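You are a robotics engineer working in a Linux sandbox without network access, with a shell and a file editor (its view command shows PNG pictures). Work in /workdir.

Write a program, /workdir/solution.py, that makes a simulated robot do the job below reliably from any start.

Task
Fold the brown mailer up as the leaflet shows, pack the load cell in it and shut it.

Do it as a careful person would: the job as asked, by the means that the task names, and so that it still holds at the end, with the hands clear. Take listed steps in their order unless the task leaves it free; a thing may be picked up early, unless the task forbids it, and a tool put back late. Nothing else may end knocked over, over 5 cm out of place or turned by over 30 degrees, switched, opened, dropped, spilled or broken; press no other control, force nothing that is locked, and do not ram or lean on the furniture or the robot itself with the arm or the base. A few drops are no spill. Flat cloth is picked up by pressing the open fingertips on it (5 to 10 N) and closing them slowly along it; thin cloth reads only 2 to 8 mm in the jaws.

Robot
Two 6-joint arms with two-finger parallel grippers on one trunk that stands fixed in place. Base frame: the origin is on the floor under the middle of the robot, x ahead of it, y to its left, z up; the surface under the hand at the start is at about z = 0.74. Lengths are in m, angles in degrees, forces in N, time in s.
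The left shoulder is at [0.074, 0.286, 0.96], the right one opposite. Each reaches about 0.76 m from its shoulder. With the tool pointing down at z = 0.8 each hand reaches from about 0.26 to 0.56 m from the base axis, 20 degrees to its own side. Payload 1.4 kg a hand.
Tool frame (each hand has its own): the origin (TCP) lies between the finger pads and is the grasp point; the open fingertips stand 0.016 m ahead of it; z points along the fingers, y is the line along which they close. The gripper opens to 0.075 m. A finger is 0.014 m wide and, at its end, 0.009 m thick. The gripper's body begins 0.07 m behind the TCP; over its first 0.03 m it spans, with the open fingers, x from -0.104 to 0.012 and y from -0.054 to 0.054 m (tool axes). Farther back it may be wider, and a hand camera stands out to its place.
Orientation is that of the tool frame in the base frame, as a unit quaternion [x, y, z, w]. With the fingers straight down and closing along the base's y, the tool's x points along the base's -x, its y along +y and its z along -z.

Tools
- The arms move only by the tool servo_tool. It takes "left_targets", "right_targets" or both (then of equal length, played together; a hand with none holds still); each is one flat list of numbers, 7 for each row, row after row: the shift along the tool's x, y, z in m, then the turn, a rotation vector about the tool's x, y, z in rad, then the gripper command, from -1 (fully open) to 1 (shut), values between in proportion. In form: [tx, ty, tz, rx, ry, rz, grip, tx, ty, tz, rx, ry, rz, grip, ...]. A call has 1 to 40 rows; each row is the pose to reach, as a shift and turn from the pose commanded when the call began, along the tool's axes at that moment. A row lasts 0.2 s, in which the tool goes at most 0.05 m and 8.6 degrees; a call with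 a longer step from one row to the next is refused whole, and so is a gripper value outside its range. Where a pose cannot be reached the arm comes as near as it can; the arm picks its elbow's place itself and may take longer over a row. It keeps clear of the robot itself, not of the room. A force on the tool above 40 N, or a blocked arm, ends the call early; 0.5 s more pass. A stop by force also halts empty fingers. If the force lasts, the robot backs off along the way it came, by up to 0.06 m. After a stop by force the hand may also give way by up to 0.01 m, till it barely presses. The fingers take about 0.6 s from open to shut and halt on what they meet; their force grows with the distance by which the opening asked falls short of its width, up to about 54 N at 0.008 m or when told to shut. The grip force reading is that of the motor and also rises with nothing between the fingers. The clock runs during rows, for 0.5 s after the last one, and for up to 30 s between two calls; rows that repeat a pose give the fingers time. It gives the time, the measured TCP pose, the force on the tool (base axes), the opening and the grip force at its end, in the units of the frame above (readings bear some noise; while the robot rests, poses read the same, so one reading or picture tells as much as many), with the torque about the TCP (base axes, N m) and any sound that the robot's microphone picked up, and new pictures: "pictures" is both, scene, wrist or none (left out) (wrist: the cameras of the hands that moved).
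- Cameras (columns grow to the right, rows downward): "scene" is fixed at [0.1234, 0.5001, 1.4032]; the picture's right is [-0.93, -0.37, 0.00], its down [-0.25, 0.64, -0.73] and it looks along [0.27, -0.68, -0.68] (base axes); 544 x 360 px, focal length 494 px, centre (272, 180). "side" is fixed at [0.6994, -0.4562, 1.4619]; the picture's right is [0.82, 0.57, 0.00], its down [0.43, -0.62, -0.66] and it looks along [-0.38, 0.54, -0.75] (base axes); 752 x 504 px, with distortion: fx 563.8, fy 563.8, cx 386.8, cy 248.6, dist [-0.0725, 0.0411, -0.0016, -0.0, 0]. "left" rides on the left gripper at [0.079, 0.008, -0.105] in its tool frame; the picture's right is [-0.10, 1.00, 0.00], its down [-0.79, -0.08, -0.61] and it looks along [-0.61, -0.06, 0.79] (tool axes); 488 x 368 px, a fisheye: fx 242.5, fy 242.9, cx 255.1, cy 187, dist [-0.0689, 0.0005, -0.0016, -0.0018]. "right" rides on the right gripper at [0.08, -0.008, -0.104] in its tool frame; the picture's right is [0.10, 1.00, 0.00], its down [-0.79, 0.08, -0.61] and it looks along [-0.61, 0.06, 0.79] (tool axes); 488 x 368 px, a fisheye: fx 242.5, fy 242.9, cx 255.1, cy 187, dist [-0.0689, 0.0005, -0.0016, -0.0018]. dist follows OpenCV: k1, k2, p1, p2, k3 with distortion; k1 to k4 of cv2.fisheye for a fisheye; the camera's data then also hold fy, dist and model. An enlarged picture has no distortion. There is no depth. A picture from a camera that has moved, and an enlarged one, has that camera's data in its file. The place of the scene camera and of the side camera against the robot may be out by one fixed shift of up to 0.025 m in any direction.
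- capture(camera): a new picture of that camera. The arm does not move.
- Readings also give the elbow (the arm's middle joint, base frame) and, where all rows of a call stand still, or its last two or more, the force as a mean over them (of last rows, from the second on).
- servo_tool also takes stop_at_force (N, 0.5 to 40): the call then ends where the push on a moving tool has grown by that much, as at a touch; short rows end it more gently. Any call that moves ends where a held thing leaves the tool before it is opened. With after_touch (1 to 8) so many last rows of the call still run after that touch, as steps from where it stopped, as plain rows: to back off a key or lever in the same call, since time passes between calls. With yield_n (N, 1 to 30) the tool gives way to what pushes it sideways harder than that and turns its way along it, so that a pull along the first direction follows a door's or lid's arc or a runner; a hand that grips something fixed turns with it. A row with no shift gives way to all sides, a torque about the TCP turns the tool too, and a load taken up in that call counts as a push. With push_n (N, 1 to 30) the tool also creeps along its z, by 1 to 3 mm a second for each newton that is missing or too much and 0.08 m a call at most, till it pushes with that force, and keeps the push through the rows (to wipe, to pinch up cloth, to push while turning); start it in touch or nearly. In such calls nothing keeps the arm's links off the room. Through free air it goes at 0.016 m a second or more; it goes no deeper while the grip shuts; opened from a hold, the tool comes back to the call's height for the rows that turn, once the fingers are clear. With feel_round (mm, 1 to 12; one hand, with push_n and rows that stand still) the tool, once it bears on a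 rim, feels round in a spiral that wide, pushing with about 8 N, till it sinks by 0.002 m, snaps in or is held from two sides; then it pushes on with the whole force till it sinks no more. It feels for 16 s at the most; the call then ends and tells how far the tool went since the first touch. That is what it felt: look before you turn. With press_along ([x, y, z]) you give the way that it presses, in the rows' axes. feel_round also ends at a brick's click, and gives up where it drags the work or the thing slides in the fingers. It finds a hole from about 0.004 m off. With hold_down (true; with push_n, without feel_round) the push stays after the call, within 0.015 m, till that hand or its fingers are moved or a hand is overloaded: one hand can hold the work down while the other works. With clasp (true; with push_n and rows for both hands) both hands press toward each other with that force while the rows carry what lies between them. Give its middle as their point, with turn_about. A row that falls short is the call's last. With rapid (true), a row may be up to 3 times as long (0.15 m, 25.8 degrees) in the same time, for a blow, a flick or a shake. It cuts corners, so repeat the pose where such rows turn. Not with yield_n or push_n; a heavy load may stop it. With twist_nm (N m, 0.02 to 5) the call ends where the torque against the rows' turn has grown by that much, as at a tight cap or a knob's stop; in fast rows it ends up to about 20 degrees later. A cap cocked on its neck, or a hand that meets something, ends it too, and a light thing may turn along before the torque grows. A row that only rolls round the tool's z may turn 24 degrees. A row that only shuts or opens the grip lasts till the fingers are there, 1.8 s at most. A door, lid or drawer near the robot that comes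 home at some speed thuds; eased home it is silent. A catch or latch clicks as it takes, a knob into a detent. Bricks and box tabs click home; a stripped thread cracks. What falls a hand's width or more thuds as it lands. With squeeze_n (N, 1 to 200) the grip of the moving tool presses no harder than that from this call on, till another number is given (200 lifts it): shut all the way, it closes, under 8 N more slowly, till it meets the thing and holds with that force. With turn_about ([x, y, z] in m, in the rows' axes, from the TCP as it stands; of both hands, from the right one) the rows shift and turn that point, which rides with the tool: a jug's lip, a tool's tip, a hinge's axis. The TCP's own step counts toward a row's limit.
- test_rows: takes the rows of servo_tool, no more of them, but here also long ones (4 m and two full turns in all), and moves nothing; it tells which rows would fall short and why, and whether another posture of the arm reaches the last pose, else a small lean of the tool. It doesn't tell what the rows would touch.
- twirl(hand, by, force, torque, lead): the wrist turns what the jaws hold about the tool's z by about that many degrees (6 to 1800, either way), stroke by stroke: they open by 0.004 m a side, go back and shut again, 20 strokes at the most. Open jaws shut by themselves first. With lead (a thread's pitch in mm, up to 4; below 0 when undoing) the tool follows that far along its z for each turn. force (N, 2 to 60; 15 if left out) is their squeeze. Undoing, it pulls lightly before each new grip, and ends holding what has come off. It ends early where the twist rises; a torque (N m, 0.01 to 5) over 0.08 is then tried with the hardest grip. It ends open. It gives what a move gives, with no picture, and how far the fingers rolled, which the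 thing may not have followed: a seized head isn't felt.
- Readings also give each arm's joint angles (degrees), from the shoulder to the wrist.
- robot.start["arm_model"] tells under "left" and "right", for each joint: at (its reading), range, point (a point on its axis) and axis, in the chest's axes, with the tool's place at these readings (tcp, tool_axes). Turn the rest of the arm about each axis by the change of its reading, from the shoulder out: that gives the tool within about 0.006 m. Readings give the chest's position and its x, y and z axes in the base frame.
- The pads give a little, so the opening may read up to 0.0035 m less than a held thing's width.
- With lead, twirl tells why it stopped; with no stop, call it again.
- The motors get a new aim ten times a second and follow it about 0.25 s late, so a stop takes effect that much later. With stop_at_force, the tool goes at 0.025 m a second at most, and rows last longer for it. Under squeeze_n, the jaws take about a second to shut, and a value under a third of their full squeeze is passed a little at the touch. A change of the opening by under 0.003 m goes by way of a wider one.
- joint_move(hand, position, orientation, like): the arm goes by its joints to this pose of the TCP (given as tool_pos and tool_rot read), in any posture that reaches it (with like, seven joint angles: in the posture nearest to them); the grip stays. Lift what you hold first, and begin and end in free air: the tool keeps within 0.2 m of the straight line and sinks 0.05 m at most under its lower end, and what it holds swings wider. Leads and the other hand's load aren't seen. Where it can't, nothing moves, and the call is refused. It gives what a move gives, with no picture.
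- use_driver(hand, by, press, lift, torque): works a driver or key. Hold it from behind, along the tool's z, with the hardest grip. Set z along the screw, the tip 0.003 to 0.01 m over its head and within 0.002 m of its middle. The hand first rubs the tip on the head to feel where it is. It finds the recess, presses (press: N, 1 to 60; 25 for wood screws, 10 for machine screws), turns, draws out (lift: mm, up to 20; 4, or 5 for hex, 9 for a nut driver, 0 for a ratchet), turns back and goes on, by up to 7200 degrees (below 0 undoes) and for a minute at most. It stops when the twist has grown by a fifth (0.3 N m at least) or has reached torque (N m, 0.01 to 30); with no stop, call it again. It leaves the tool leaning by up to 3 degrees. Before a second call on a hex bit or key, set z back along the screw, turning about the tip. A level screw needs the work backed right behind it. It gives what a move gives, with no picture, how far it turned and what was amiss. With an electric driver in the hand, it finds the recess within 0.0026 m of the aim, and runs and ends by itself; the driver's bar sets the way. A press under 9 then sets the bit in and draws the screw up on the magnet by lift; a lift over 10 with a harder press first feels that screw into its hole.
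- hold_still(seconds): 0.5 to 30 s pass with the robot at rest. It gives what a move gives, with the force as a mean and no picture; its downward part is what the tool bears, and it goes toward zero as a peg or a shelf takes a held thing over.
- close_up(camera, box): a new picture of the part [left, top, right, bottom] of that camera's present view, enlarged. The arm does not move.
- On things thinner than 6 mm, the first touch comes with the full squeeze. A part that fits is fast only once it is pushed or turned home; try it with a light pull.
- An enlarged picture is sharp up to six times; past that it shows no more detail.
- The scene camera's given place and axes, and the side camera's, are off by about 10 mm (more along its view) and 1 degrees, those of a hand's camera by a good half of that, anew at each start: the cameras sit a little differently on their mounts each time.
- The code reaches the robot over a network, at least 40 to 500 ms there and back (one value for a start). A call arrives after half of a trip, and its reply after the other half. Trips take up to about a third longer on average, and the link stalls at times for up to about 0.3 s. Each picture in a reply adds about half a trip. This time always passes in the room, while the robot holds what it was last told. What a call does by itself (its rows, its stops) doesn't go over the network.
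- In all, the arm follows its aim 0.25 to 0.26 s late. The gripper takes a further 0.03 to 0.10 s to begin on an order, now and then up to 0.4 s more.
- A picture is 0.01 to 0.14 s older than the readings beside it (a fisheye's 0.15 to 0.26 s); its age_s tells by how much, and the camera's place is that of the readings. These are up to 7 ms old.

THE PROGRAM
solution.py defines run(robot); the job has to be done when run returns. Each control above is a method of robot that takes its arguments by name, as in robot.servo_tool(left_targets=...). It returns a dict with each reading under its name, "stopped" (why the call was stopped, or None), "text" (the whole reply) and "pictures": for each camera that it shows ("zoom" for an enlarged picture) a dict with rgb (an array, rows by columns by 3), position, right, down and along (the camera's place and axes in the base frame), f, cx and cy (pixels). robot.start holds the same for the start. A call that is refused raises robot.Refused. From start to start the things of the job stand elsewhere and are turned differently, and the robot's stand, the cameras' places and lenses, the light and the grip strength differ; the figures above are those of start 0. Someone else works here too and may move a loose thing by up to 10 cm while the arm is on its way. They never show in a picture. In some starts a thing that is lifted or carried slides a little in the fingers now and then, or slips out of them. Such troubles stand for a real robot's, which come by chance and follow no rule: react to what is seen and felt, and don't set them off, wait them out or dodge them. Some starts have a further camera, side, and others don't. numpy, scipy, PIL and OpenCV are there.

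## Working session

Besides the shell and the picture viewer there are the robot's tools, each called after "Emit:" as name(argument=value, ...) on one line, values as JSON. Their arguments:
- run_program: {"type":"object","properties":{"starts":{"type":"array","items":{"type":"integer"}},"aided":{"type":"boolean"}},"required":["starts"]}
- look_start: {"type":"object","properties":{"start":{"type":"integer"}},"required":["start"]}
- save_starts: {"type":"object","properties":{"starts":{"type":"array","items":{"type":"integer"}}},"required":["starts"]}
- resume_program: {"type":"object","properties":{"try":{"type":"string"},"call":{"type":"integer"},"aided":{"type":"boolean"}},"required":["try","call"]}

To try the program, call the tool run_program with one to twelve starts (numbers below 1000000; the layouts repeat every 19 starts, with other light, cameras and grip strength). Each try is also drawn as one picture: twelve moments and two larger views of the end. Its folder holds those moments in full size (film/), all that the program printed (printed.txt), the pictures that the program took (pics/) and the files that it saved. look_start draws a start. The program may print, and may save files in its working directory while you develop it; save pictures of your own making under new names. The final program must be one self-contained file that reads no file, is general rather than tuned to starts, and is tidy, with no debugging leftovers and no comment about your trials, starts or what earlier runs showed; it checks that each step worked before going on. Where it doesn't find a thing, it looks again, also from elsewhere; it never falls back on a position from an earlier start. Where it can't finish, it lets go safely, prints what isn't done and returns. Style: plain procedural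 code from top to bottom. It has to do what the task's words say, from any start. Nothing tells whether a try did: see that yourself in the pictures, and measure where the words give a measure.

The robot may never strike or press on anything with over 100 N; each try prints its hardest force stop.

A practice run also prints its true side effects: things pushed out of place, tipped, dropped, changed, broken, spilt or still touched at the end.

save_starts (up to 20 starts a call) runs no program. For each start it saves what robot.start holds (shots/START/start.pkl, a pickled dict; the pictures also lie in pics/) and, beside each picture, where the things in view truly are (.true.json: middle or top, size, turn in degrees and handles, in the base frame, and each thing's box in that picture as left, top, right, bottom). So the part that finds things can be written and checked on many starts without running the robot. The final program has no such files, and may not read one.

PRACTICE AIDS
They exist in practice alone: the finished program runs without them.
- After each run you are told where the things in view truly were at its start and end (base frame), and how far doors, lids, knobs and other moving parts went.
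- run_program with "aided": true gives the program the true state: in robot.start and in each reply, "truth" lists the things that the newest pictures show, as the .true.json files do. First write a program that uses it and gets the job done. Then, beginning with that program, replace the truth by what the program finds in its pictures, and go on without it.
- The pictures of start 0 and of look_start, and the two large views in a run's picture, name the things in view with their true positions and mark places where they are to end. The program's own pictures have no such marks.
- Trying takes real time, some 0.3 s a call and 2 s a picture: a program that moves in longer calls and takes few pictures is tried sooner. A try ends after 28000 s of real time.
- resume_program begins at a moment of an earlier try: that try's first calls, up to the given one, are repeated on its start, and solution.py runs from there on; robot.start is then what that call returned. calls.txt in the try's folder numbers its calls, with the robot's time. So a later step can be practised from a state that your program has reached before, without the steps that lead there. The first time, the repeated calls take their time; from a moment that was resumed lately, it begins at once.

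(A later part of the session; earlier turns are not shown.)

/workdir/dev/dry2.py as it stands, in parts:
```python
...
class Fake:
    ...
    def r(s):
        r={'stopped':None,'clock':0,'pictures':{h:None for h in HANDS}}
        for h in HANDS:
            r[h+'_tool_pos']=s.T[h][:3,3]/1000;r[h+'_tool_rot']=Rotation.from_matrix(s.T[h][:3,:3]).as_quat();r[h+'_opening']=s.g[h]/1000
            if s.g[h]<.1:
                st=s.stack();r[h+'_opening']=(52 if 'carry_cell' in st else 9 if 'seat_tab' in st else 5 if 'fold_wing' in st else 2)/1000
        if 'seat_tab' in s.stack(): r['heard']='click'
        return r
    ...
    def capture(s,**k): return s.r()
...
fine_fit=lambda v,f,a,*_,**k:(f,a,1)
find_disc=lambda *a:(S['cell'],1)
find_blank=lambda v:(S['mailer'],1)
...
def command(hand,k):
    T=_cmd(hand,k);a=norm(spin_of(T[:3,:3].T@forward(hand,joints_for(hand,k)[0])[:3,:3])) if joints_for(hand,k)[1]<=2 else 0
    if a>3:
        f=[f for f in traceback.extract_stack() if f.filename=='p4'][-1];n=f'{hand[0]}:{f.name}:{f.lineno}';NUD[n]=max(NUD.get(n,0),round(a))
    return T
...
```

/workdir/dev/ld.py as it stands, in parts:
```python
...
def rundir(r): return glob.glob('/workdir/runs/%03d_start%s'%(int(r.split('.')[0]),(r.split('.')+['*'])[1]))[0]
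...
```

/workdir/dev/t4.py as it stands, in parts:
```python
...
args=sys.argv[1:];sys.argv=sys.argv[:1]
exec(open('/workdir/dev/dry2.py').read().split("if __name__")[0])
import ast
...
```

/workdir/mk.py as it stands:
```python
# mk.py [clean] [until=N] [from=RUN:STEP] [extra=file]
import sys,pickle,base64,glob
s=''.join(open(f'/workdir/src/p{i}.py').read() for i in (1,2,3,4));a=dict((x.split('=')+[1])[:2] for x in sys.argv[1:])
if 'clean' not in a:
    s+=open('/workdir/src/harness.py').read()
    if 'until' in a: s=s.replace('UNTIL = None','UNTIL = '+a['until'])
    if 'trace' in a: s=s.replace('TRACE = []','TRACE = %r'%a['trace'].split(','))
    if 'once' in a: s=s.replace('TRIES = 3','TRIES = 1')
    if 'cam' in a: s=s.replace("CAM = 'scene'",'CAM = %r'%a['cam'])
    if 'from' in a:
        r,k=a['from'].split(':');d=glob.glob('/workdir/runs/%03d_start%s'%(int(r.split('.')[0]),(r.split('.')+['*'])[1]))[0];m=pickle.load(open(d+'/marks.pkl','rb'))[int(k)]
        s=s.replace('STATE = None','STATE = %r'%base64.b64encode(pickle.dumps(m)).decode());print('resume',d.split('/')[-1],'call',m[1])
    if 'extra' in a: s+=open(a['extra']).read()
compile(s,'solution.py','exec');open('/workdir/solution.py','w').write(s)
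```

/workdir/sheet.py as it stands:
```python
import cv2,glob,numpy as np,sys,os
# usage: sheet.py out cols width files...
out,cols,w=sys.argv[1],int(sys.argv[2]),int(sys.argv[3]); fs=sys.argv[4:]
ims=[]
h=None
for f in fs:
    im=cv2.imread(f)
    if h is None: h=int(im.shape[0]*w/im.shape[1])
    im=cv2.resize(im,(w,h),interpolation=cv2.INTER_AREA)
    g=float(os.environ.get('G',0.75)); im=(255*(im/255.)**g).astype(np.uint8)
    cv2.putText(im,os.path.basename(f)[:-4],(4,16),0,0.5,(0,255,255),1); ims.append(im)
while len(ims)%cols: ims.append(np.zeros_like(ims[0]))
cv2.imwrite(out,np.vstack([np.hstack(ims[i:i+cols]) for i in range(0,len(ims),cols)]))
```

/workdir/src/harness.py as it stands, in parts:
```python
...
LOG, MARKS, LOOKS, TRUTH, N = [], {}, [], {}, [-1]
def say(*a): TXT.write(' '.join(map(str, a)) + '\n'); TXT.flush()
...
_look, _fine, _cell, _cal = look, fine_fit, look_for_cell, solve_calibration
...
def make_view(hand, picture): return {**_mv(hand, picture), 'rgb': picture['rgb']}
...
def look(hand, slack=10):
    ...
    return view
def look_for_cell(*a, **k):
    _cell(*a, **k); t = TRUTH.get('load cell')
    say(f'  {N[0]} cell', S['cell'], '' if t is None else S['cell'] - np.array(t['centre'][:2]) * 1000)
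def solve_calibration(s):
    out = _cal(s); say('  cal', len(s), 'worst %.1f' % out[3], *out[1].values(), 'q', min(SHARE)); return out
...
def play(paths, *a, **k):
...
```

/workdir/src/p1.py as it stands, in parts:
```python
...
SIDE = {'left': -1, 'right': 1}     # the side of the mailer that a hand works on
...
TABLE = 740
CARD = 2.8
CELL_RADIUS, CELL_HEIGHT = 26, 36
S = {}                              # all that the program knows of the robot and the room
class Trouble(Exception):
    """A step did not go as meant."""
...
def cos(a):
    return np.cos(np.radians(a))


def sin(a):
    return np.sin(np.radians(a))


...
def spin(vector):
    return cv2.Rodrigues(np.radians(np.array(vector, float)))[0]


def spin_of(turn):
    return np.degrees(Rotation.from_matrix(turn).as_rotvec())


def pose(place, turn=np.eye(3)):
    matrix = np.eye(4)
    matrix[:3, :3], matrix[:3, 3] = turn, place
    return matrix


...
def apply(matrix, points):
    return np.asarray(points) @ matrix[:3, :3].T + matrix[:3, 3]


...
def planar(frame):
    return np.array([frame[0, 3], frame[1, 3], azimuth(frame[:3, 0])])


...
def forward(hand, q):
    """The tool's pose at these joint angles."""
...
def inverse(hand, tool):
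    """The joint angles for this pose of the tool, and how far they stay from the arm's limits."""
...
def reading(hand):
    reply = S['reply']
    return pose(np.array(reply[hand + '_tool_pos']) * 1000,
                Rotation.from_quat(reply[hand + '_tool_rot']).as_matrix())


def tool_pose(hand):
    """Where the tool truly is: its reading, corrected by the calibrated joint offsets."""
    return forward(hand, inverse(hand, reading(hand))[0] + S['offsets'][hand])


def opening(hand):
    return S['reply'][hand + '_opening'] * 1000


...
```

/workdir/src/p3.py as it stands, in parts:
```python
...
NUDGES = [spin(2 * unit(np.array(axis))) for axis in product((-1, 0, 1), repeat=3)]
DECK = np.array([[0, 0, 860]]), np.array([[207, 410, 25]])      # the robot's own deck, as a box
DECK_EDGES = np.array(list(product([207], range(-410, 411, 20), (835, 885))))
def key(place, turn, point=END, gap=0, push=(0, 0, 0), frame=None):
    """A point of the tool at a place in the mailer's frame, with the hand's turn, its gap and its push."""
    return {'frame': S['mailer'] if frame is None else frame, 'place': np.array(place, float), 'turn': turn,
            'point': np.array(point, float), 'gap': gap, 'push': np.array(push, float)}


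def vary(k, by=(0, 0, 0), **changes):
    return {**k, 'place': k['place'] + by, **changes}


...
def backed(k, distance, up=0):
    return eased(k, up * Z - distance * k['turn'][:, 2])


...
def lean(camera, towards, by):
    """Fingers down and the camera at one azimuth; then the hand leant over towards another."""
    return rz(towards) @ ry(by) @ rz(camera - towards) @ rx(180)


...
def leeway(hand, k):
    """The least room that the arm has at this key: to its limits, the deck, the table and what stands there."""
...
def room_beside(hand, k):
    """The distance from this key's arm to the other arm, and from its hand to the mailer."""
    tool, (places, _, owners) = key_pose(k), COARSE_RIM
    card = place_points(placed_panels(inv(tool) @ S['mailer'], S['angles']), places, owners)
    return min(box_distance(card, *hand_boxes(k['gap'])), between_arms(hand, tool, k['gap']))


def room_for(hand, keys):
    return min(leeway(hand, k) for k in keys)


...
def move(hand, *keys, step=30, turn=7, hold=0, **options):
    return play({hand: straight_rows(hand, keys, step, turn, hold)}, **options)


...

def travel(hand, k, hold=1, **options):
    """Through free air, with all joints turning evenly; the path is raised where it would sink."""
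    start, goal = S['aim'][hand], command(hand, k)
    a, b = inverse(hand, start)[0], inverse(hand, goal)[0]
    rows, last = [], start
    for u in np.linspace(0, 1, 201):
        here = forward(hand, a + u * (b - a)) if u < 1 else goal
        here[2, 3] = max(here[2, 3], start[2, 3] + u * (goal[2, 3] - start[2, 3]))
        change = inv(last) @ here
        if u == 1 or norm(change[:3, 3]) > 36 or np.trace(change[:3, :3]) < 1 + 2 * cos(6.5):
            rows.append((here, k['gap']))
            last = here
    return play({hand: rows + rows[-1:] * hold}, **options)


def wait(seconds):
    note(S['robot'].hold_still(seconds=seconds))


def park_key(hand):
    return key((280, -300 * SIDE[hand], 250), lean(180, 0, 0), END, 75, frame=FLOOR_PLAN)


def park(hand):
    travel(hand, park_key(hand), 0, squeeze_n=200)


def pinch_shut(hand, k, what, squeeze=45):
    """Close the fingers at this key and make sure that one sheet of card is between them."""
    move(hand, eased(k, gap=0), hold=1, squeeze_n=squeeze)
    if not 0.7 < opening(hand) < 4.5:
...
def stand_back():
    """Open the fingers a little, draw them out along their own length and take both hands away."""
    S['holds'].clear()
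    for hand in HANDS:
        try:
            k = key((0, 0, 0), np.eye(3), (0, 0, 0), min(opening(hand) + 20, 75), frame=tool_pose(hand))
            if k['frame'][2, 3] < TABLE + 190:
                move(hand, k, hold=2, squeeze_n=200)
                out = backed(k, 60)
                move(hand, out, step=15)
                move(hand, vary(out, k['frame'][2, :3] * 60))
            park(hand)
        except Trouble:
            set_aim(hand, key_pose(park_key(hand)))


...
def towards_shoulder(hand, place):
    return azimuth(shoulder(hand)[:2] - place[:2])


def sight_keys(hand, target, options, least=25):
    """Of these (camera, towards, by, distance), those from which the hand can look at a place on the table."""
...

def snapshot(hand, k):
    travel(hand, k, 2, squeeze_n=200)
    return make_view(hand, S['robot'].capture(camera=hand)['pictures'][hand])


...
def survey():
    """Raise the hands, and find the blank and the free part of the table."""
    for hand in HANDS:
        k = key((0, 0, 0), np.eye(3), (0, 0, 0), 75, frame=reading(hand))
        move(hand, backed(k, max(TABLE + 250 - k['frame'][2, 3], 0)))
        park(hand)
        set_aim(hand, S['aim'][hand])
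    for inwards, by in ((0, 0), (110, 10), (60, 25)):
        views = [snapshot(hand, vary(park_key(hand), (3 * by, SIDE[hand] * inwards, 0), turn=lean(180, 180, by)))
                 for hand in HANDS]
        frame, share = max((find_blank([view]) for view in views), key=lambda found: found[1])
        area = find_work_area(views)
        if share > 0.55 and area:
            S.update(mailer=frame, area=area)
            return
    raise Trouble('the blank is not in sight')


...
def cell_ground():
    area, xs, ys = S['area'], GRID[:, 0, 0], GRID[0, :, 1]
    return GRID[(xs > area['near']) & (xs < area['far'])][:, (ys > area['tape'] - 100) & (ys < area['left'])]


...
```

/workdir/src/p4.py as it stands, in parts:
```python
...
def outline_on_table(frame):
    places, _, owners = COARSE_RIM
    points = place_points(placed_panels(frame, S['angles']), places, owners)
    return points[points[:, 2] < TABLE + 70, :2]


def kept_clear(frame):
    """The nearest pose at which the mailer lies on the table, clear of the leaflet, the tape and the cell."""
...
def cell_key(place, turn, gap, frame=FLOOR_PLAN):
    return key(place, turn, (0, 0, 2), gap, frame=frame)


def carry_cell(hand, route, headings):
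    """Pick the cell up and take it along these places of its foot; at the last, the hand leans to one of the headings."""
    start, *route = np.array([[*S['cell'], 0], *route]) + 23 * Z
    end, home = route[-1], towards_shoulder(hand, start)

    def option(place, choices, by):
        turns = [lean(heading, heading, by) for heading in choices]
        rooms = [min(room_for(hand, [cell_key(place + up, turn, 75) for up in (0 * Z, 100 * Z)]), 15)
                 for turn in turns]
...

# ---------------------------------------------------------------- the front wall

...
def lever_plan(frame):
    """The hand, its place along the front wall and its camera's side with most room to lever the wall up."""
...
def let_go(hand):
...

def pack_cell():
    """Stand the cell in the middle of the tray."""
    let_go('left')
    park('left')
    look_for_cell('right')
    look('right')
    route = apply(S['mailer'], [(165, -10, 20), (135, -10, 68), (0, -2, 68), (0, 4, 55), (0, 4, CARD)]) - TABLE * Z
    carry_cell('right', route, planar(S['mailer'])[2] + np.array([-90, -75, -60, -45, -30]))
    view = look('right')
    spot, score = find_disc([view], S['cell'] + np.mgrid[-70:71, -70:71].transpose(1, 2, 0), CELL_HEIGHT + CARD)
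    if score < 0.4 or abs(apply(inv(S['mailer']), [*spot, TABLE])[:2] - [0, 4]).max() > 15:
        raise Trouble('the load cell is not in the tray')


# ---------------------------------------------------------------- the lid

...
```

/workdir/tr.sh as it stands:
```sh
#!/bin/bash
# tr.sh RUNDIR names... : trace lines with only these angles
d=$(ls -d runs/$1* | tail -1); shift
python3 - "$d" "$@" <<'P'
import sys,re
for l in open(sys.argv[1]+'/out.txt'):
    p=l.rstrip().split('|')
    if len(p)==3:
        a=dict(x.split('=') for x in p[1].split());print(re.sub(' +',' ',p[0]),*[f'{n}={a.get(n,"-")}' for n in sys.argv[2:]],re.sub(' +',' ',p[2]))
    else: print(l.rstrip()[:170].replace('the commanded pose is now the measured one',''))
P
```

```bash
cd /workdir && ./tr.sh 072 front back lid topL topR | tail -n +4 | head -64
```

```text
 192 seat_with_lid_drawn:1493 l[-65 -2 15] g22.2  front=89 back=62 lid=- topL=75 topR=-  [415 124 742] -87.0 0
 194 seat_with_lid_drawn:1494 r[ 29 -44 40] g2.2  front=89 back=62 lid=- topL=77 topR=-  [415 126 742] -87.0 0
 196 seat_with_lid_drawn:1494 r[ 30 -43 39] g22.2  front=76 back=62 lid=- topL=78 topR=-  [415 126 742] -86.0 1
 198 seat_with_lid_drawn:1494 r[ 82 -46 171] g22.2  front=76 back=62 lid=- topL=78 topR=-  [415 126 742] -86.0 1
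 201 seat_with_lid_drawn:1497 r[ 39 96 125] g74.5  front=76 back=62 lid=- topL=78 topR=-  [416 126 742] -85.0 1
 203 seat_with_lid_drawn:1498 r[ 39 40 144] g74.6  front=76 back=75 lid=6 topL=78 topR=-  [415 126 743] -86.0 2
 205 seat_with_lid_drawn:1500 l[-66 -2 15] g17.9  front=62 back=76 lid=3 topL=77 topR=-  [412 125 743] -88.0 2
 207 seat_with_lid_drawn:1500 l[-67 -1 16] g14.5  front=62 back=79 lid=3 topL=73 topR=-  [414 123 742] -87.0 0
 209 seat_with_lid_drawn:1501 r[ 40 -5 144] g74.6  front=61 back=91 lid=4 topL=71 topR=-  [411 121 742] -90.0 1
 211 seat_tab:1469 l[-67 -1 15] g12.1  front=61 back=92 lid=5 topL=69 topR=-  [411 122 742] -89.0 0
 213 seat_tab:1470 l[-68 -2 15] g9.2  front=61 back=92 lid=5 topL=70 topR=-  [412 120 742] -88.0 0
 215 seat_tab:1480 l[-67 -3 14] g9.2  front=61 back=92 lid=5 topL=70 topR=-  [412 120 742] -88.0 0
 217 seat_tab:1480 l[-62 -7 14] g9.8  front=61 back=92 lid=5 topL=76 topR=-  [414 115 741] -83.0 0
 219 seat_tab:1480 l[-61 -8 14] g11.6  front=61 back=92 lid=5 topL=79 topR=-  [414 114 741] -83.0 0
  ! 220 ['seat_tab'] heard click
 221 seat_tab:1480 l[-59 -8 14] g12.9  front=61 back=92 lid=5 topL=80 topR=-  [416 111 742] -82.0 0
 223 seat_tab:1481 l[-66 -6 11] g9.5  front=61 back=92 lid=3 topL=80 topR=-  [409 118 742] -87.0 0
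 225 seat_with_lid_drawn:1504 r[ 38 53 145] g74.2  front=61 back=92 lid=- topL=80 topR=-  [409 119 742] -87.0 0
 227 seat_with_lid_drawn:1505 r[126 54 161] g74.2  front=61 back=92 lid=- topL=80 topR=-  [409 119 742] -87.0 0
  229 look r [418 111 -89] [ 9.  -7.8 -2.2] front=61/61 back=92/92 lid=0/2 outerL=88/90 topL=83/80 innerL=102/101 q 0.96
  240 look l [418 113 -88] [  7.3 -11.6  -1.1] front=88/89 back=93/92 outerL=90/-99 topL=81/79 innerL=98/100 q 0.97
== 10 roll the right side wall over call 240 t 537.2
  242 look l [420 114 -88] [  8.5 -10.7  -0.9] front=87/89 back=93/91 q 0.97
  252 look r [420 117 -88] [ 9.1 -6.9 -2.2] front=86/89 back=90/91 q 0.98
  ! 258 ['seat_tab'] stopped stopped in row 4 (right hand): the held thing left the tool; 
 262 seat_tab:1469 r[71 -1 17] g13.5  front=89 back=87 lid=- topL=79 topR=70  [413 125 741] -86.0 0
 264 seat_tab:1470 r[73 -1 17] g8.8  front=89 back=87 lid=- topL=79 topR=69  [413 125 741] -86.0 0
 266 seat_tab:1480 r[72 -3 16] g8.8  front=89 back=87 lid=- topL=79 topR=69  [413 125 741] -86.0 0
  ! 267 ['seat_tab'] heard click
 268 seat_tab:1480 r[74 -4 16] g13.0  front=89 back=87 lid=- topL=79 topR=80  [412 126 742] -87.0 0
 270 seat_tab:1481 r[73 -3 14] g9.4  front=89 back=87 lid=- topL=79 topR=80  [412 126 741] -87.0 0
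  275 look r [424 117 -88] [11.3 -9.2 -1.2] front=85/89 back=85/87 outerR=90/-99 topR=82/80 innerR=98/100 q 0.99
== 11 pack the load cell call 275 t 599.0
  281 cell [ 597. -157.] [  3. -24.]
  283 look r [423 116 -88] [ 9.5 -8.9 -2. ] front=88/89 back=85/87 q 0.98
>> 287 the load cell was missed
FAILED 11
```

```bash
cd /workdir && cat > /tmp/s.py <<'E'
exec(open('/workdir/dev/ld.py').read())
LOG=pickle.load(open(rundir('72')+'/log.pkl','rb'))
for i,e in enumerate(LOG[:-1]):
    if e[0]>=280 and 'left_tool_pos' in e[2]:
        S.update(e[4]);S['reply']=e[2];T=tool_pose('right');print(e[0],e[1][-1],apply(T,[0,0,2]),T[:3,2]*100,T[:3,0]*100,opening('right'),LOG[i+1][3]['right'][:3,3]-reading('right')[:3,3],np.array(e[2]['right_wrist_force']))
e=LOG[-1];S['reply']=e[2];T=tool_pose('right');print(apply(T,[0,0,2]),opening('right'))
E
python3 /tmp/s.py; ls runs/072_start10/film runs/072_start10/pics | tail -30
```

```text
280 snapshot [ 578. -167.  884.] [ 21.   6. -98.] [ 26. -97.  -1.] 74.6 [-0. -1. -3.] [10.  3.  2.]
282 snapshot [401.  37. 901.] [ 22.  35. -91.] [  1. -93. -36.] 74.6 [-1.  0.  4.] [ 2.  3. -0.]
284 carry_cell [ 597. -155.  865.] [ 55.  15. -82.] [-79. -22. -57.] 74.6 [ 0. -2. -2.] [-12.  -4.  -1.]
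285 carry_cell [ 598. -156.  813.] [ 55.  15. -82.] [-79. -22. -57.] 74.6 [-1. -1. -5.] [-0. -0.  1.]
286 carry_cell [ 599. -155.  769.] [ 56.  15. -82.] [-79. -22. -58.] 74.5 [-2. -2. -6.] [1. 0. 1.]
[ 598. -156.  765.] 0.0
264_scene.json
264_scene.png
266_scene.json
266_scene.png
268_scene.json
268_scene.png
270_right.json
270_right.png
281_left.json
281_left.png
284_left.json
284_left.png
294_right.json
294_right.png
305_scene.json
305_scene.png
307_scene.json
307_scene.png
309_scene.json
309_scene.png
311_scene.json
311_scene.png
313_scene.json
313_scene.png
318_right.json
318_right.png
324_right.json
324_right.png
326_right.json
326_right.png
```

```bash
cd /workdir && python3 sheet.py pics/a.png 3 488 runs/072_start10/pics/32[46]_right.png runs/072_start10/pics/313_scene.png; tail -22 runs/072_start10/calls.txt | cut -c1-150
```

```text
266 587.3 s capture
267 589.2 s servo_tool
268 589.3 s capture
269 591.0 s servo_tool
270 591.1 s capture
271 592.6 s servo_tool
272 594.0 s servo_tool
273 595.3 s servo_tool
274 599.0 s servo_tool
275 599.1 s capture
276 608.1 s servo_tool
277 609.2 s servo_tool
278 611.0 s servo_tool
279 614.8 s servo_tool
280 617.5 s servo_tool
281 617.6 s capture
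282 620.5 s servo_tool
283 620.6 s capture
284 626.0 s servo_tool
285 627.2 s servo_tool
286 629.1 s servo_tool
287 633.1 s servo_tool
```

View /workdir/pics/a.png

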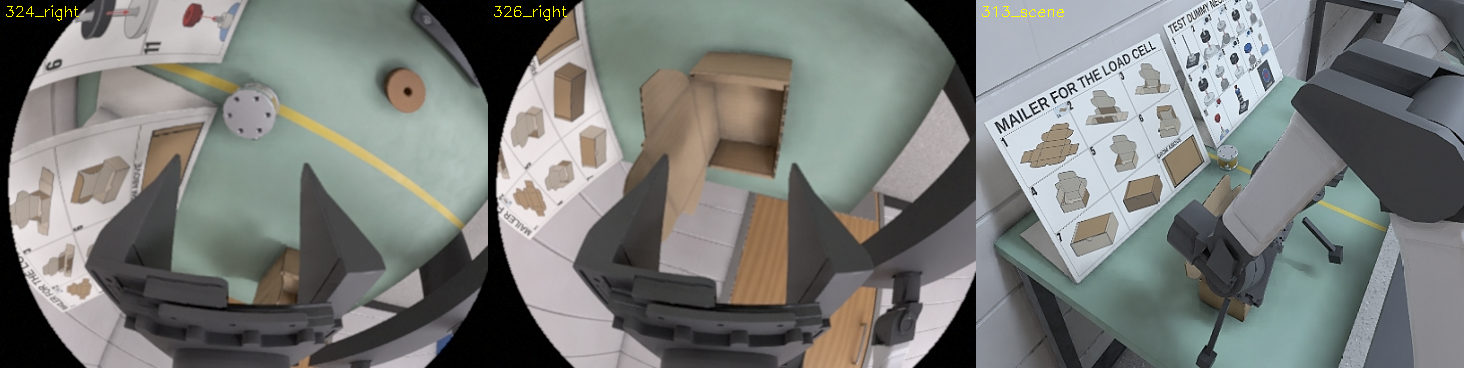

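View /workdir/runs/072_start10/film.png

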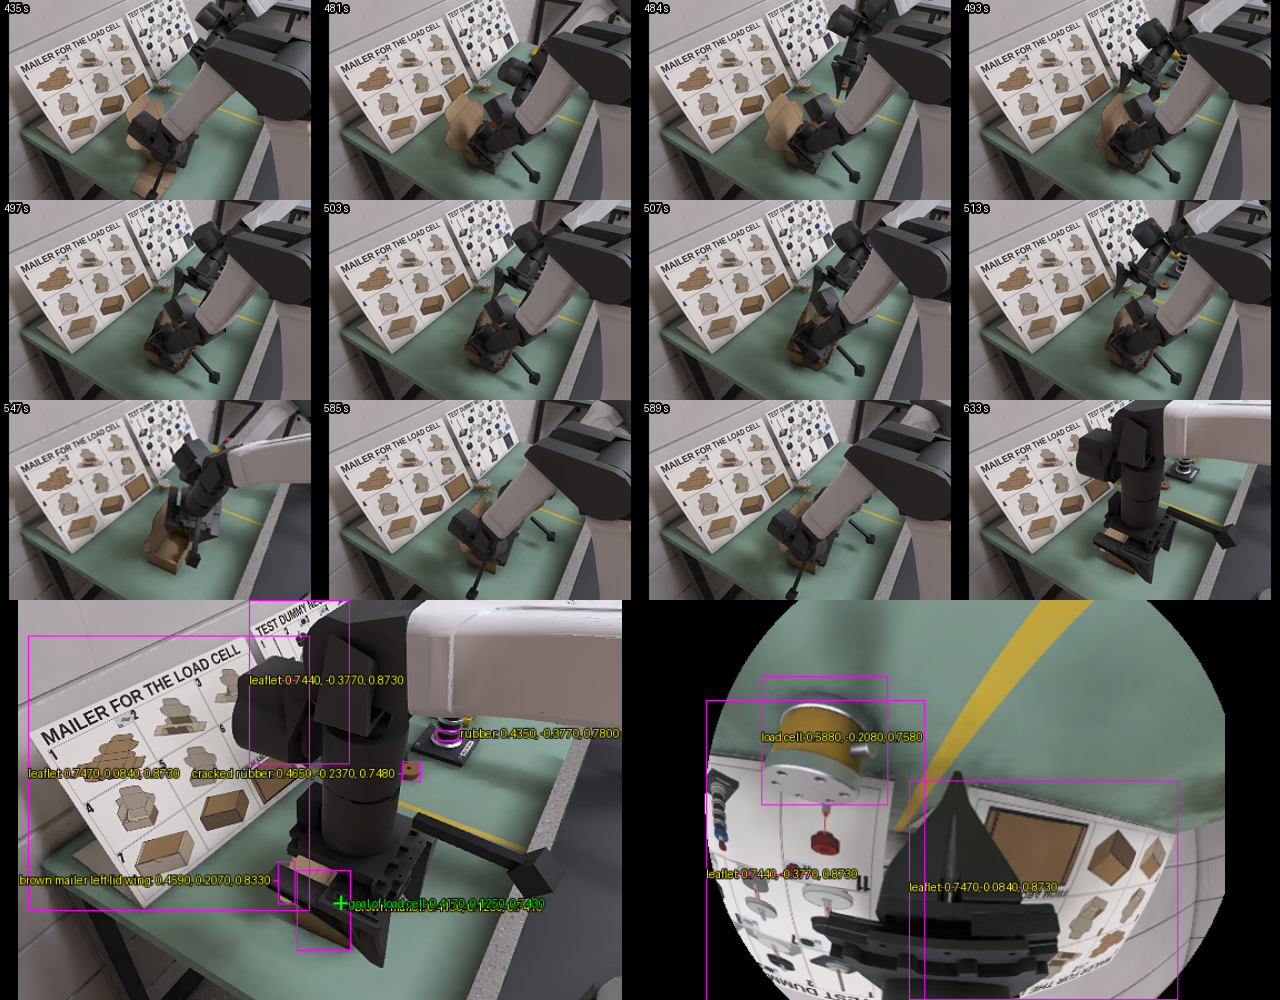

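```bash
cd /workdir && python3 - <<'E'
p=open('src/p3.py').read()
a=p.index('def travel(');b=p.index('def wait(')
p=p[:a]+'''def travel(hand, k, hold=1, **options):
    """Through free air, with all joints turning evenly; the path is raised or bowed out where it lacks room."""
    start, goal = S['aim'][hand], command(hand, k)
    a, b = inverse(hand, start)[0], inverse(hand, goal)[0]

    def along(u, detour):
        here = forward(hand, a + u * (b - a)) if u < 1 else goal.copy()
        here[2, 3] = max(here[2, 3], start[2, 3] + u * (goal[2, 3] - start[2, 3]))
        here[:3, 3] += min(1, 1.5 * sin(180 * u)) * np.array(detour) * [1, -SIDE[hand], 1]
        return here

    def room(detour):
        keys = [key_at(corrected(hand, along(u, detour)), max(k['gap'], S['gap'][hand]))
                for u in np.linspace(0.1, 0.9, 9)]
        return min(12, *[min(room_beside(hand, there), 2 * leeway(hand, there) - 6) for there in keys])

    detour = DETOURS[0]
    if S['mailer'] is not None and room(detour) < 12:
        detour = max(DETOURS, key=lambda detour: room(detour) - norm(detour) / 30)
    rows, last = [], start
    for u in np.linspace(0, 1, 201):
        here = along(u, detour)
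        change = inv(last) @ here
        if u == 1 or norm(change[:3, 3]) > 36 or np.trace(change[:3, :3]) < 1 + 2 * cos(6.5):
            rows.append((here, k['gap']))
            last = here
    return play({hand: rows + rows[-1:] * hold}, **options)


'''+p[b:]
p=p.replace("DECK = np.array","DETOURS = [(0, 0, 0), (0, 0, 35), (0, 40, 15), (-40, 0, 20), (0, 0, 80), (0, 80, 40), (-50, 50, 60)]\nDECK = np.array",1)
p=p.replace('''def vary(k,''','''def key_at(tool, gap):
    return key((0, 0, 0), np.eye(3), (0, 0, 0), gap, frame=tool)


def vary(k,''',1)
p=p.replace("k = key((0, 0, 0), np.eye(3), (0, 0, 0), min(opening(hand) + 20, 75), frame=tool_pose(hand))","k = key_at(tool_pose(hand), min(opening(hand) + 20, 75))")
p=p.replace("k = key((0, 0, 0), np.eye(3), (0, 0, 0), 75, frame=reading(hand))","k = key_at(reading(hand), 75)")
p=p.replace("key((280, -300 * SIDE[hand], 250)","key((280, -360 * SIDE[hand], 250)")
p=p.replace("for inwards, by in ((0, 0), (110, 10), (60, 25)):","for inwards, by in ((60, 0), (170, 10), (120, 25)):")
p=p.replace('''def snapshot(hand, k):
    travel(hand, k, 2, squeeze_n=200)
    return make_view(hand, S['robot'].capture(camera=hand)['pictures'][hand])
''','''def glance(hand):
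    return make_view(hand, S['robot'].capture(camera=hand)['pictures'][hand])


def snapshot(hand, k):
    travel(hand, k, 2, squeeze_n=200)
    return glance(hand)
''')
a=p.index('def look_for_cell')
p=p[:a]+'''def cell_seen_near(view, place, within, floor=0):
    """Whether this view shows the cell's top so near to a place; if it does, the cell's place is brought up to date."""
    spot, score = find_disc([view], place + np.mgrid[-70:71, -70:71].transpose(1, 2, 0), floor + CELL_HEIGHT)
    if score > 0.55 and norm(spot - place) < within:
        S['cell'] = spot
        return True
    return False


def look_for_cell(hand):
    """Find the cell's top from close by; if it is not where it was, search the table and look again."""
    options = [(camera, 0, by, distance) for distance in (230, 290, 350) for by in (0, 12, 25, 40)
               for camera in (0, 45, -45, 90, -90)]
    middle = np.array([(S['area']['near'] + S['area']['far']) / 2, S['area']['tape'] + 60])
    for overview in (False, False, True, False):
        place = middle if overview else S['cell']
        k = next(sight_keys(hand, np.r_[place, TABLE + CELL_HEIGHT], options[40:] if overview else options), None)
        if k:
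            view = snapshot(hand, k)
            if cell_seen_near(view, place, 25):
                return
            S['cell'] = find_disc([view], cell_ground(), CELL_HEIGHT)[0]
    raise Trouble('the load cell is not in sight')


'''
p=p.replace("(ys > area['tape'] - 100)","(ys > area['tape'] - 150)")
open('src/p3.py','w').write(p)
p=open('src/p1.py').read()
p=p.replace('''def tool_pose(hand):
    """Where the tool truly is: its reading, corrected by the calibrated joint offsets."""
    return forward(hand, inverse(hand, reading(hand))[0] + S['offsets'][hand])
''','''def corrected(hand, tool):
    """Where the tool truly is when it reads so, by the calibrated joint offsets."""
    return forward(hand, inverse(hand, tool)[0] + S['offsets'][hand])


def tool_pose(hand):
    return corrected(hand, reading(hand))
''')
open('src/p1.py','w').write(p)

p=open('src/p4.py').read()
a=p.index('def carry_cell');b=p.index('# ---------------------------------------------------------------- the front wall')
p=p[:a]+'''def cell_turns(hand, end, headings):
    """The hand's turns for picking the cell up and for setting it down: alike in lean, so that it stays level."""
    start = np.r_[S['cell'], 23]

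    def option(place, choices, by):
        turns = [lean(heading, heading, by) for heading in choices]
        rooms = [min(room_for(hand, [cell_key(place + up, turn, 75) for up in (0 * Z, 100 * Z)]), 15)
                 for turn in turns]
        return max(rooms), turns[np.argmax(rooms)]

    around = towards_shoulder(hand, start) + np.array([0, 25, -25, 50, -50, 80, -80])
    plans = [(option(start, around, by), option(end, headings, by)) for by in (35, 25, 45, 15, 52, 5)]
    (_, pick), (_, drop) = max(plans, key=lambda plan: min(plan[0][0], plan[1][0]))
    return pick, drop


def pick_cell(hand, end, headings):
    """Grip the cell, after a last look from just above it; gives that key and the turn for setting it down."""
    for _ in range(4):
        pick, drop = cell_turns(hand, end, headings)
        k = cell_key([*S['cell'], 23], pick, 75)
        travel(hand, vary(k, 100 * Z), squeeze_n=200)
        move(hand, vary(k, 42 * Z), hold=2)
        if cell_seen_near(glance(hand), S['cell'], 14):
            k = cell_key([*S['cell'], 23], pick, 75)
            move(hand, vary(k, 35 * Z), k, step=12, hold=1)
            move(hand, vary(k, gap=0), hold=2, squeeze_n=30)
            if 46 < opening(hand) < 66:
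                return vary(k, gap=0), drop
            move(hand, k, hold=2, squeeze_n=200)
        move(hand, vary(k, 100 * Z))
        look_for_cell(hand)
    raise Trouble('the load cell was missed')


def carry_cell(hand, route, headings):
    """Take the cell along these places of its foot; at the last one, the hand leans to one of the headings."""
    route = np.array(route) + 23 * Z
    k, drop = pick_cell(hand, route[-1], headings)
    down, swing = cell_key(route[-1], drop, 0), spin_of(drop @ k['turn'].T)
    crossing = [vary(k, u * (route[0] - k['place']) + (1 - u) * 20 * Z, turn=spin(u * swing) @ k['turn'])
                for u in np.linspace(0, 1, 6)]
    for keys in (crossing, [vary(down, place=place) for place in route[1:-1]] + [vary(down, 12 * Z)], [down]):
        move(hand, *keys, step=20 if keys is crossing else 14, hold=1)
        S['cell'] = apply(tool_pose(hand), down['point'])[:2]
        if opening(hand) < 46:
            raise Trouble('the load cell slipped out')
    down = vary(down, gap=min(opening(hand) + 12, 75))
    move(hand, down, hold=1, squeeze_n=200)
    move(hand, backed(down, 30, 25), backed(down, 40, 70), step=15)


def set_cell_aside():
    """Stand the cell in the far corner by the tape, unless it is out of the way already."""
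    park('left')
    look_for_cell('right')
    area, (x, y) = S['area'], S['cell']
    corner = np.array([min(area['far'] - 55, 600), area['tape']])
    if x < corner[0] - 25 or y > corner[1] + 25:
        outline = outline_on_table(S['mailer'])
        spots = [corner + shift for shift in ((0, 0), (0, -20), (-20, -20), (0, -40), (-30, -40))]
        spot = max(spots, key=lambda spot: min(norm(outline - spot, axis=1).min(), 45))
        carry_cell('right', [(*spot, 20), (*spot, 0)], towards_shoulder('right', spot) + np.array([0, 25, -25]))
        look_for_cell('right')
    park('right')


'''+p[b:]
a=p.index('def pack_cell');b=p.index('# ---------------------------------------------------------------- the lid')
p=p[:a]+'''def cell_is_packed():
    view = look('right')
    return cell_seen_near(view, apply(S['mailer'], 4 * Y)[:2], 40, CARD)


def pack_cell():
    """Stand the cell in the middle of the tray."""
    let_go('left')
    park('left')
    if not cell_is_packed():
        look_for_cell('right')
        route = apply(S['mailer'], [(165, -10, 20), (135, -10, 68), (0, -2, 68), (0, 4, 55), (0, 4, CARD)])
        carry_cell('right', route - TABLE * Z, planar(S['mailer'])[2] + np.array([-90, -75, -60, -45, -30]))
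        if not cell_is_packed():
            raise Trouble('the load cell is not in the tray')


'''+p[b:]
open('src/p4.py','w').write(p)
p=open('src/harness.py').read()
p=p.replace("def solve_calibration(s):","""_near, _disc = cell_seen_near, find_disc
DISC = [0]
def find_disc(*a):
    out = _disc(*a); DISC[0] = out; return out
def cell_seen_near(view, place, *a):
    ok = _near(view, place, *a); t = TRUTH.get('load cell')
    say(f'  {N[0]} disc', ok, DISC[0][0] - place, '%.2f' % DISC[0][1], '' if t is None else DISC[0][0] - np.array(t['centre'][:2]) * 1000); return ok
def solve_calibration(s):""")
p=p.replace("""    _cell(*a, **k); t = TRUTH.get('load cell')
    say(f'  {N[0]} cell', S['cell'], '' if t is None else S['cell'] - np.array(t['centre'][:2]) * 1000)""","""    _cell(*a, **k)""")
open('src/harness.py','w').write(p)
p=open('dev/dry2.py').read()
p=p.replace("find_disc=lambda *a:(S['cell'],1)","find_disc=lambda *a:(S['cell'],1)").replace("52 if 'carry_cell' in st","52 if 'carry_cell' in st")
open('dev/dry2.py','w').write(p)
E
python3 dev/dry2.py 10 & python3 dev/dry2.py 17; wait; python3 mk.py from=72:11 trace=fold_wing,fold_flap,shut_lid,square_front once
```

```text
10 [415. 110. -89.] 301 calls 2123 rows 48s cell wedgel lev lev gripl0/64 gripr0/62 gripl0/94 cell
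     hands=-3(r:fold_ears/hold_front:[322]) card=-7(r:pack_cell/carry_cell:[77]) l:fold_flap:740~4
17 [415. 210. -89.] 302 calls 2140 rows 51s wedgel lev lev gripl0/96 gripr-25/66 gripr0/64 gripl0/86 cell
     deck=12(r:raise_back_wall/carry_to:[291]) neck=10(r:raise_back_wall/crease_back_wall/get_under_lid:[338]) hands=-15(r:fold_ears/hold_front:[322]) card=-1(r:pack_cell/carry_cell:[77]) l:fold_ear:405~6 l:lift_side:459~8 l:fold_wings:711~6 l:fold_wings:712~4 l:fold_wings:720~8 l:fold_wing:660~6 l:fold_wing:661~4 l:leave_wing:680~6 l:fold_flap:740~4
resume 072_start10 call 275
```

```bash
cd /workdir && sed -n 1,48p runs/067_start7/out.txt | cut -c1-150; cat > /tmp/s.py <<'E'
exec(open('/workdir/dev/ld.py').read())
LK=pickle.load(open(rundir('67.7')+'/looks.pkl','rb'));S.update(LK[3][3]);print(planar(S['mailer']),S['area'],S['cell'])
for y in range(-120,121,40): print(y,*['%4d'%lever_plan(kept_clear(pose([x,y,0])@S['mailer']))[0] for x in range(-140,141,20)])
print([planar(kept_clear(pose([x,0,0])@S['mailer'])) for x in (0,40,80,120)])
E
python3 /tmp/s.py
```

```text
== 0 find the blank call 0 t 0.0 
== 1 calibrate the arms call 8 t 11.4 
  cal 11 worst 3.2 [-1.7  0.2 -0.2 -0.1 -0.6 -4.2] [ 0.7 -0.1 -0.2 -2.4 -0.2  2.1] q 0.27802690582959644
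== 2 set the load cell aside call 24 t 73.5 {'tape': -80, 'near': 156, 'far': 592, 'left': 384}
  25 cell [ 339. -117.] [ 9. 10.]
  ! 27 ['carry_cell'] right hand out of reach, approached as far as the arm can row 2 (row 2: the arm would meet the other arm; short by 0.019 m and 0
   refused joint_move ['set_cell_aside', 'carry_cell', 'set_aim'] it found no way there; nothing moved
  ! 28 ['carry_cell'] right hand out of reach, approached as far as the arm can row 1 (row 1: the arm would meet the other arm; short by 0.009 m and 0
   refused joint_move ['set_cell_aside', 'carry_cell', 'set_aim'] it found no way there; nothing moved
  ! 29 ['carry_cell'] right hand out of reach, approached as far as the arm can row 1 (row 1: the arm would meet the other arm; short by 0.022 m and 0
   refused joint_move ['set_cell_aside', 'carry_cell', 'set_aim'] it found no way there; nothing moved
  ! 30 ['carry_cell'] right hand out of reach, approached as far as the arm can row 1 (row 1: the arm would meet the other arm; short by 0.015 m and 0
>> 31 Trying to set the load cell aside: the load cell slipped out.
  40 cell [ 339. -117.] [ 9. 10.]
  49 cell [542. -79.] [ 7. 11.]
== 3 raise the front wall call 50 t 129.0 
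  52 look l [338  93 -95] [7.4 5.4 1. ]  q 0.94
  59 look l [347  82 -95] [7.  5.6 1.4]  q 0.98
  66 look l [347  81 -95] [7.8 6.3 1.4]  q 0.98
  73 look l [346  80 -95] [7.2 5.5 1.3]  q 0.98
  80 look l [346  80 -95] [7.4 5.4 1.4]  q 0.98
  87 look l [346  80 -95] [6.5 5.3 1.4]  q 0.98
  94 look l [346  80 -95] [6.7 5.9 1.3]  q 0.98
  101 look l [345  79 -95] [7.4 5.3 1.4]  q 0.98
  108 look l [345  79 -95] [7.  5.5 1.4]  q 0.98
  115 look l [345  79 -95] [6.9 5.5 1.4]  q 0.98
  122 look l [346  79 -95] [7.5 5.4 1.4]  q 0.98
  129 look l [345  79 -95] [7.5 5.5 1.4]  q 0.99
  136 look l [345  79 -95] [6.9 5.5 1.3]  q 0.98
  143 look l [345  79 -95] [7.2 5.4 1.3]  q 0.98
  150 look l [346  79 -95] [7.5 5.5 1.4]  q 0.98
  157 look l [345  79 -95] [7.4 5.4 1.4]  q 0.98
>> 157 Trying to raise the front wall: the front wall does not come up.
  164 look r [343  83 -94] [5.1 8.9 1.7]  q 1.00
  171 look l [353  74 -95] [8.  6.4 1.4]  q 0.98
  173 look l [353  75 -95] [7.8 6.6 1.5]  q 0.98
  181 look l [355  75 -94] [8.7 7.5 1.6] front=6/15 q 0.96
  ! 186 ['wedge_edge'] stopped stopped in row 3 (left hand): the force on the tool passed its limit at 40 N (the readings are from after the 
>> 188 Trying to raise the front wall: stopped in row 3 (left hand): the force on the tool passed its limit at 40 N (the readings are from after the s
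  195 look l [356  75 -95] [7.5 5.6 0.8] front=15/17 q 0.99
  203 look l [356  76 -95] [8.1 7.1 1.3] front=33/33 q 0.98
  211 look l [362  75 -94] [8.1 7.2 1.7] front=57/57 q 0.98
== 4 raise the back wall call 211 t 599.2 
  213 look l [362  75 -94] [8.4 7.1 1.8] front=57/57 q 0.98
  222 look l [392  75   6] [9.1 7.5 1.7] front=60/57 q 0.99
  224 look r [388  77   6] [4.7 9.6 1.9] front=57/57 q 0.99
  245 look r [389  78   6] [5.9 9.4 1.8] front=46/46 back=71/74 lid=4/-1 q 0.93
== 5 turn the mailer to face the robot call 245 t 699.9 
[345.  78. -95.] {'tape': np.float64(-80.0), 'near': np.float64(156.0), 'far': np.float64(592.0), 'left': np.float64(384.0)} [542. -79.]
-120  -24  -24  -24  -24  -23  -23  -22  -15   -6    4    5    5    5    6    6
-80  -24  -24  -24  -24  -23  -23  -19   -6    6    5    6    6    6    6    6
-40  -24  -24  -24  -24  -23  -23  -11    4    5    6    6    6    6    6    6
0  -24  -24  -24  -24  -23  -23   -9    7    6    6    6    6    6    6    6
40  -24  -24  -24  -24  -22  -22  -16    1    6    6    6    6    6    6    5
80  -24  -24  -24  -24  -23  -16  -16    0    3    3    3    3    3    3    3
120  -24  -24  -24  -24  -23  -24  -18   -2    1    1    1    1    1    1    1
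[array([345.,  78., -95.]), array([350.,  81., -95.]), array([350.,  83., -95.]), array([350.,  84., -95.])]
```

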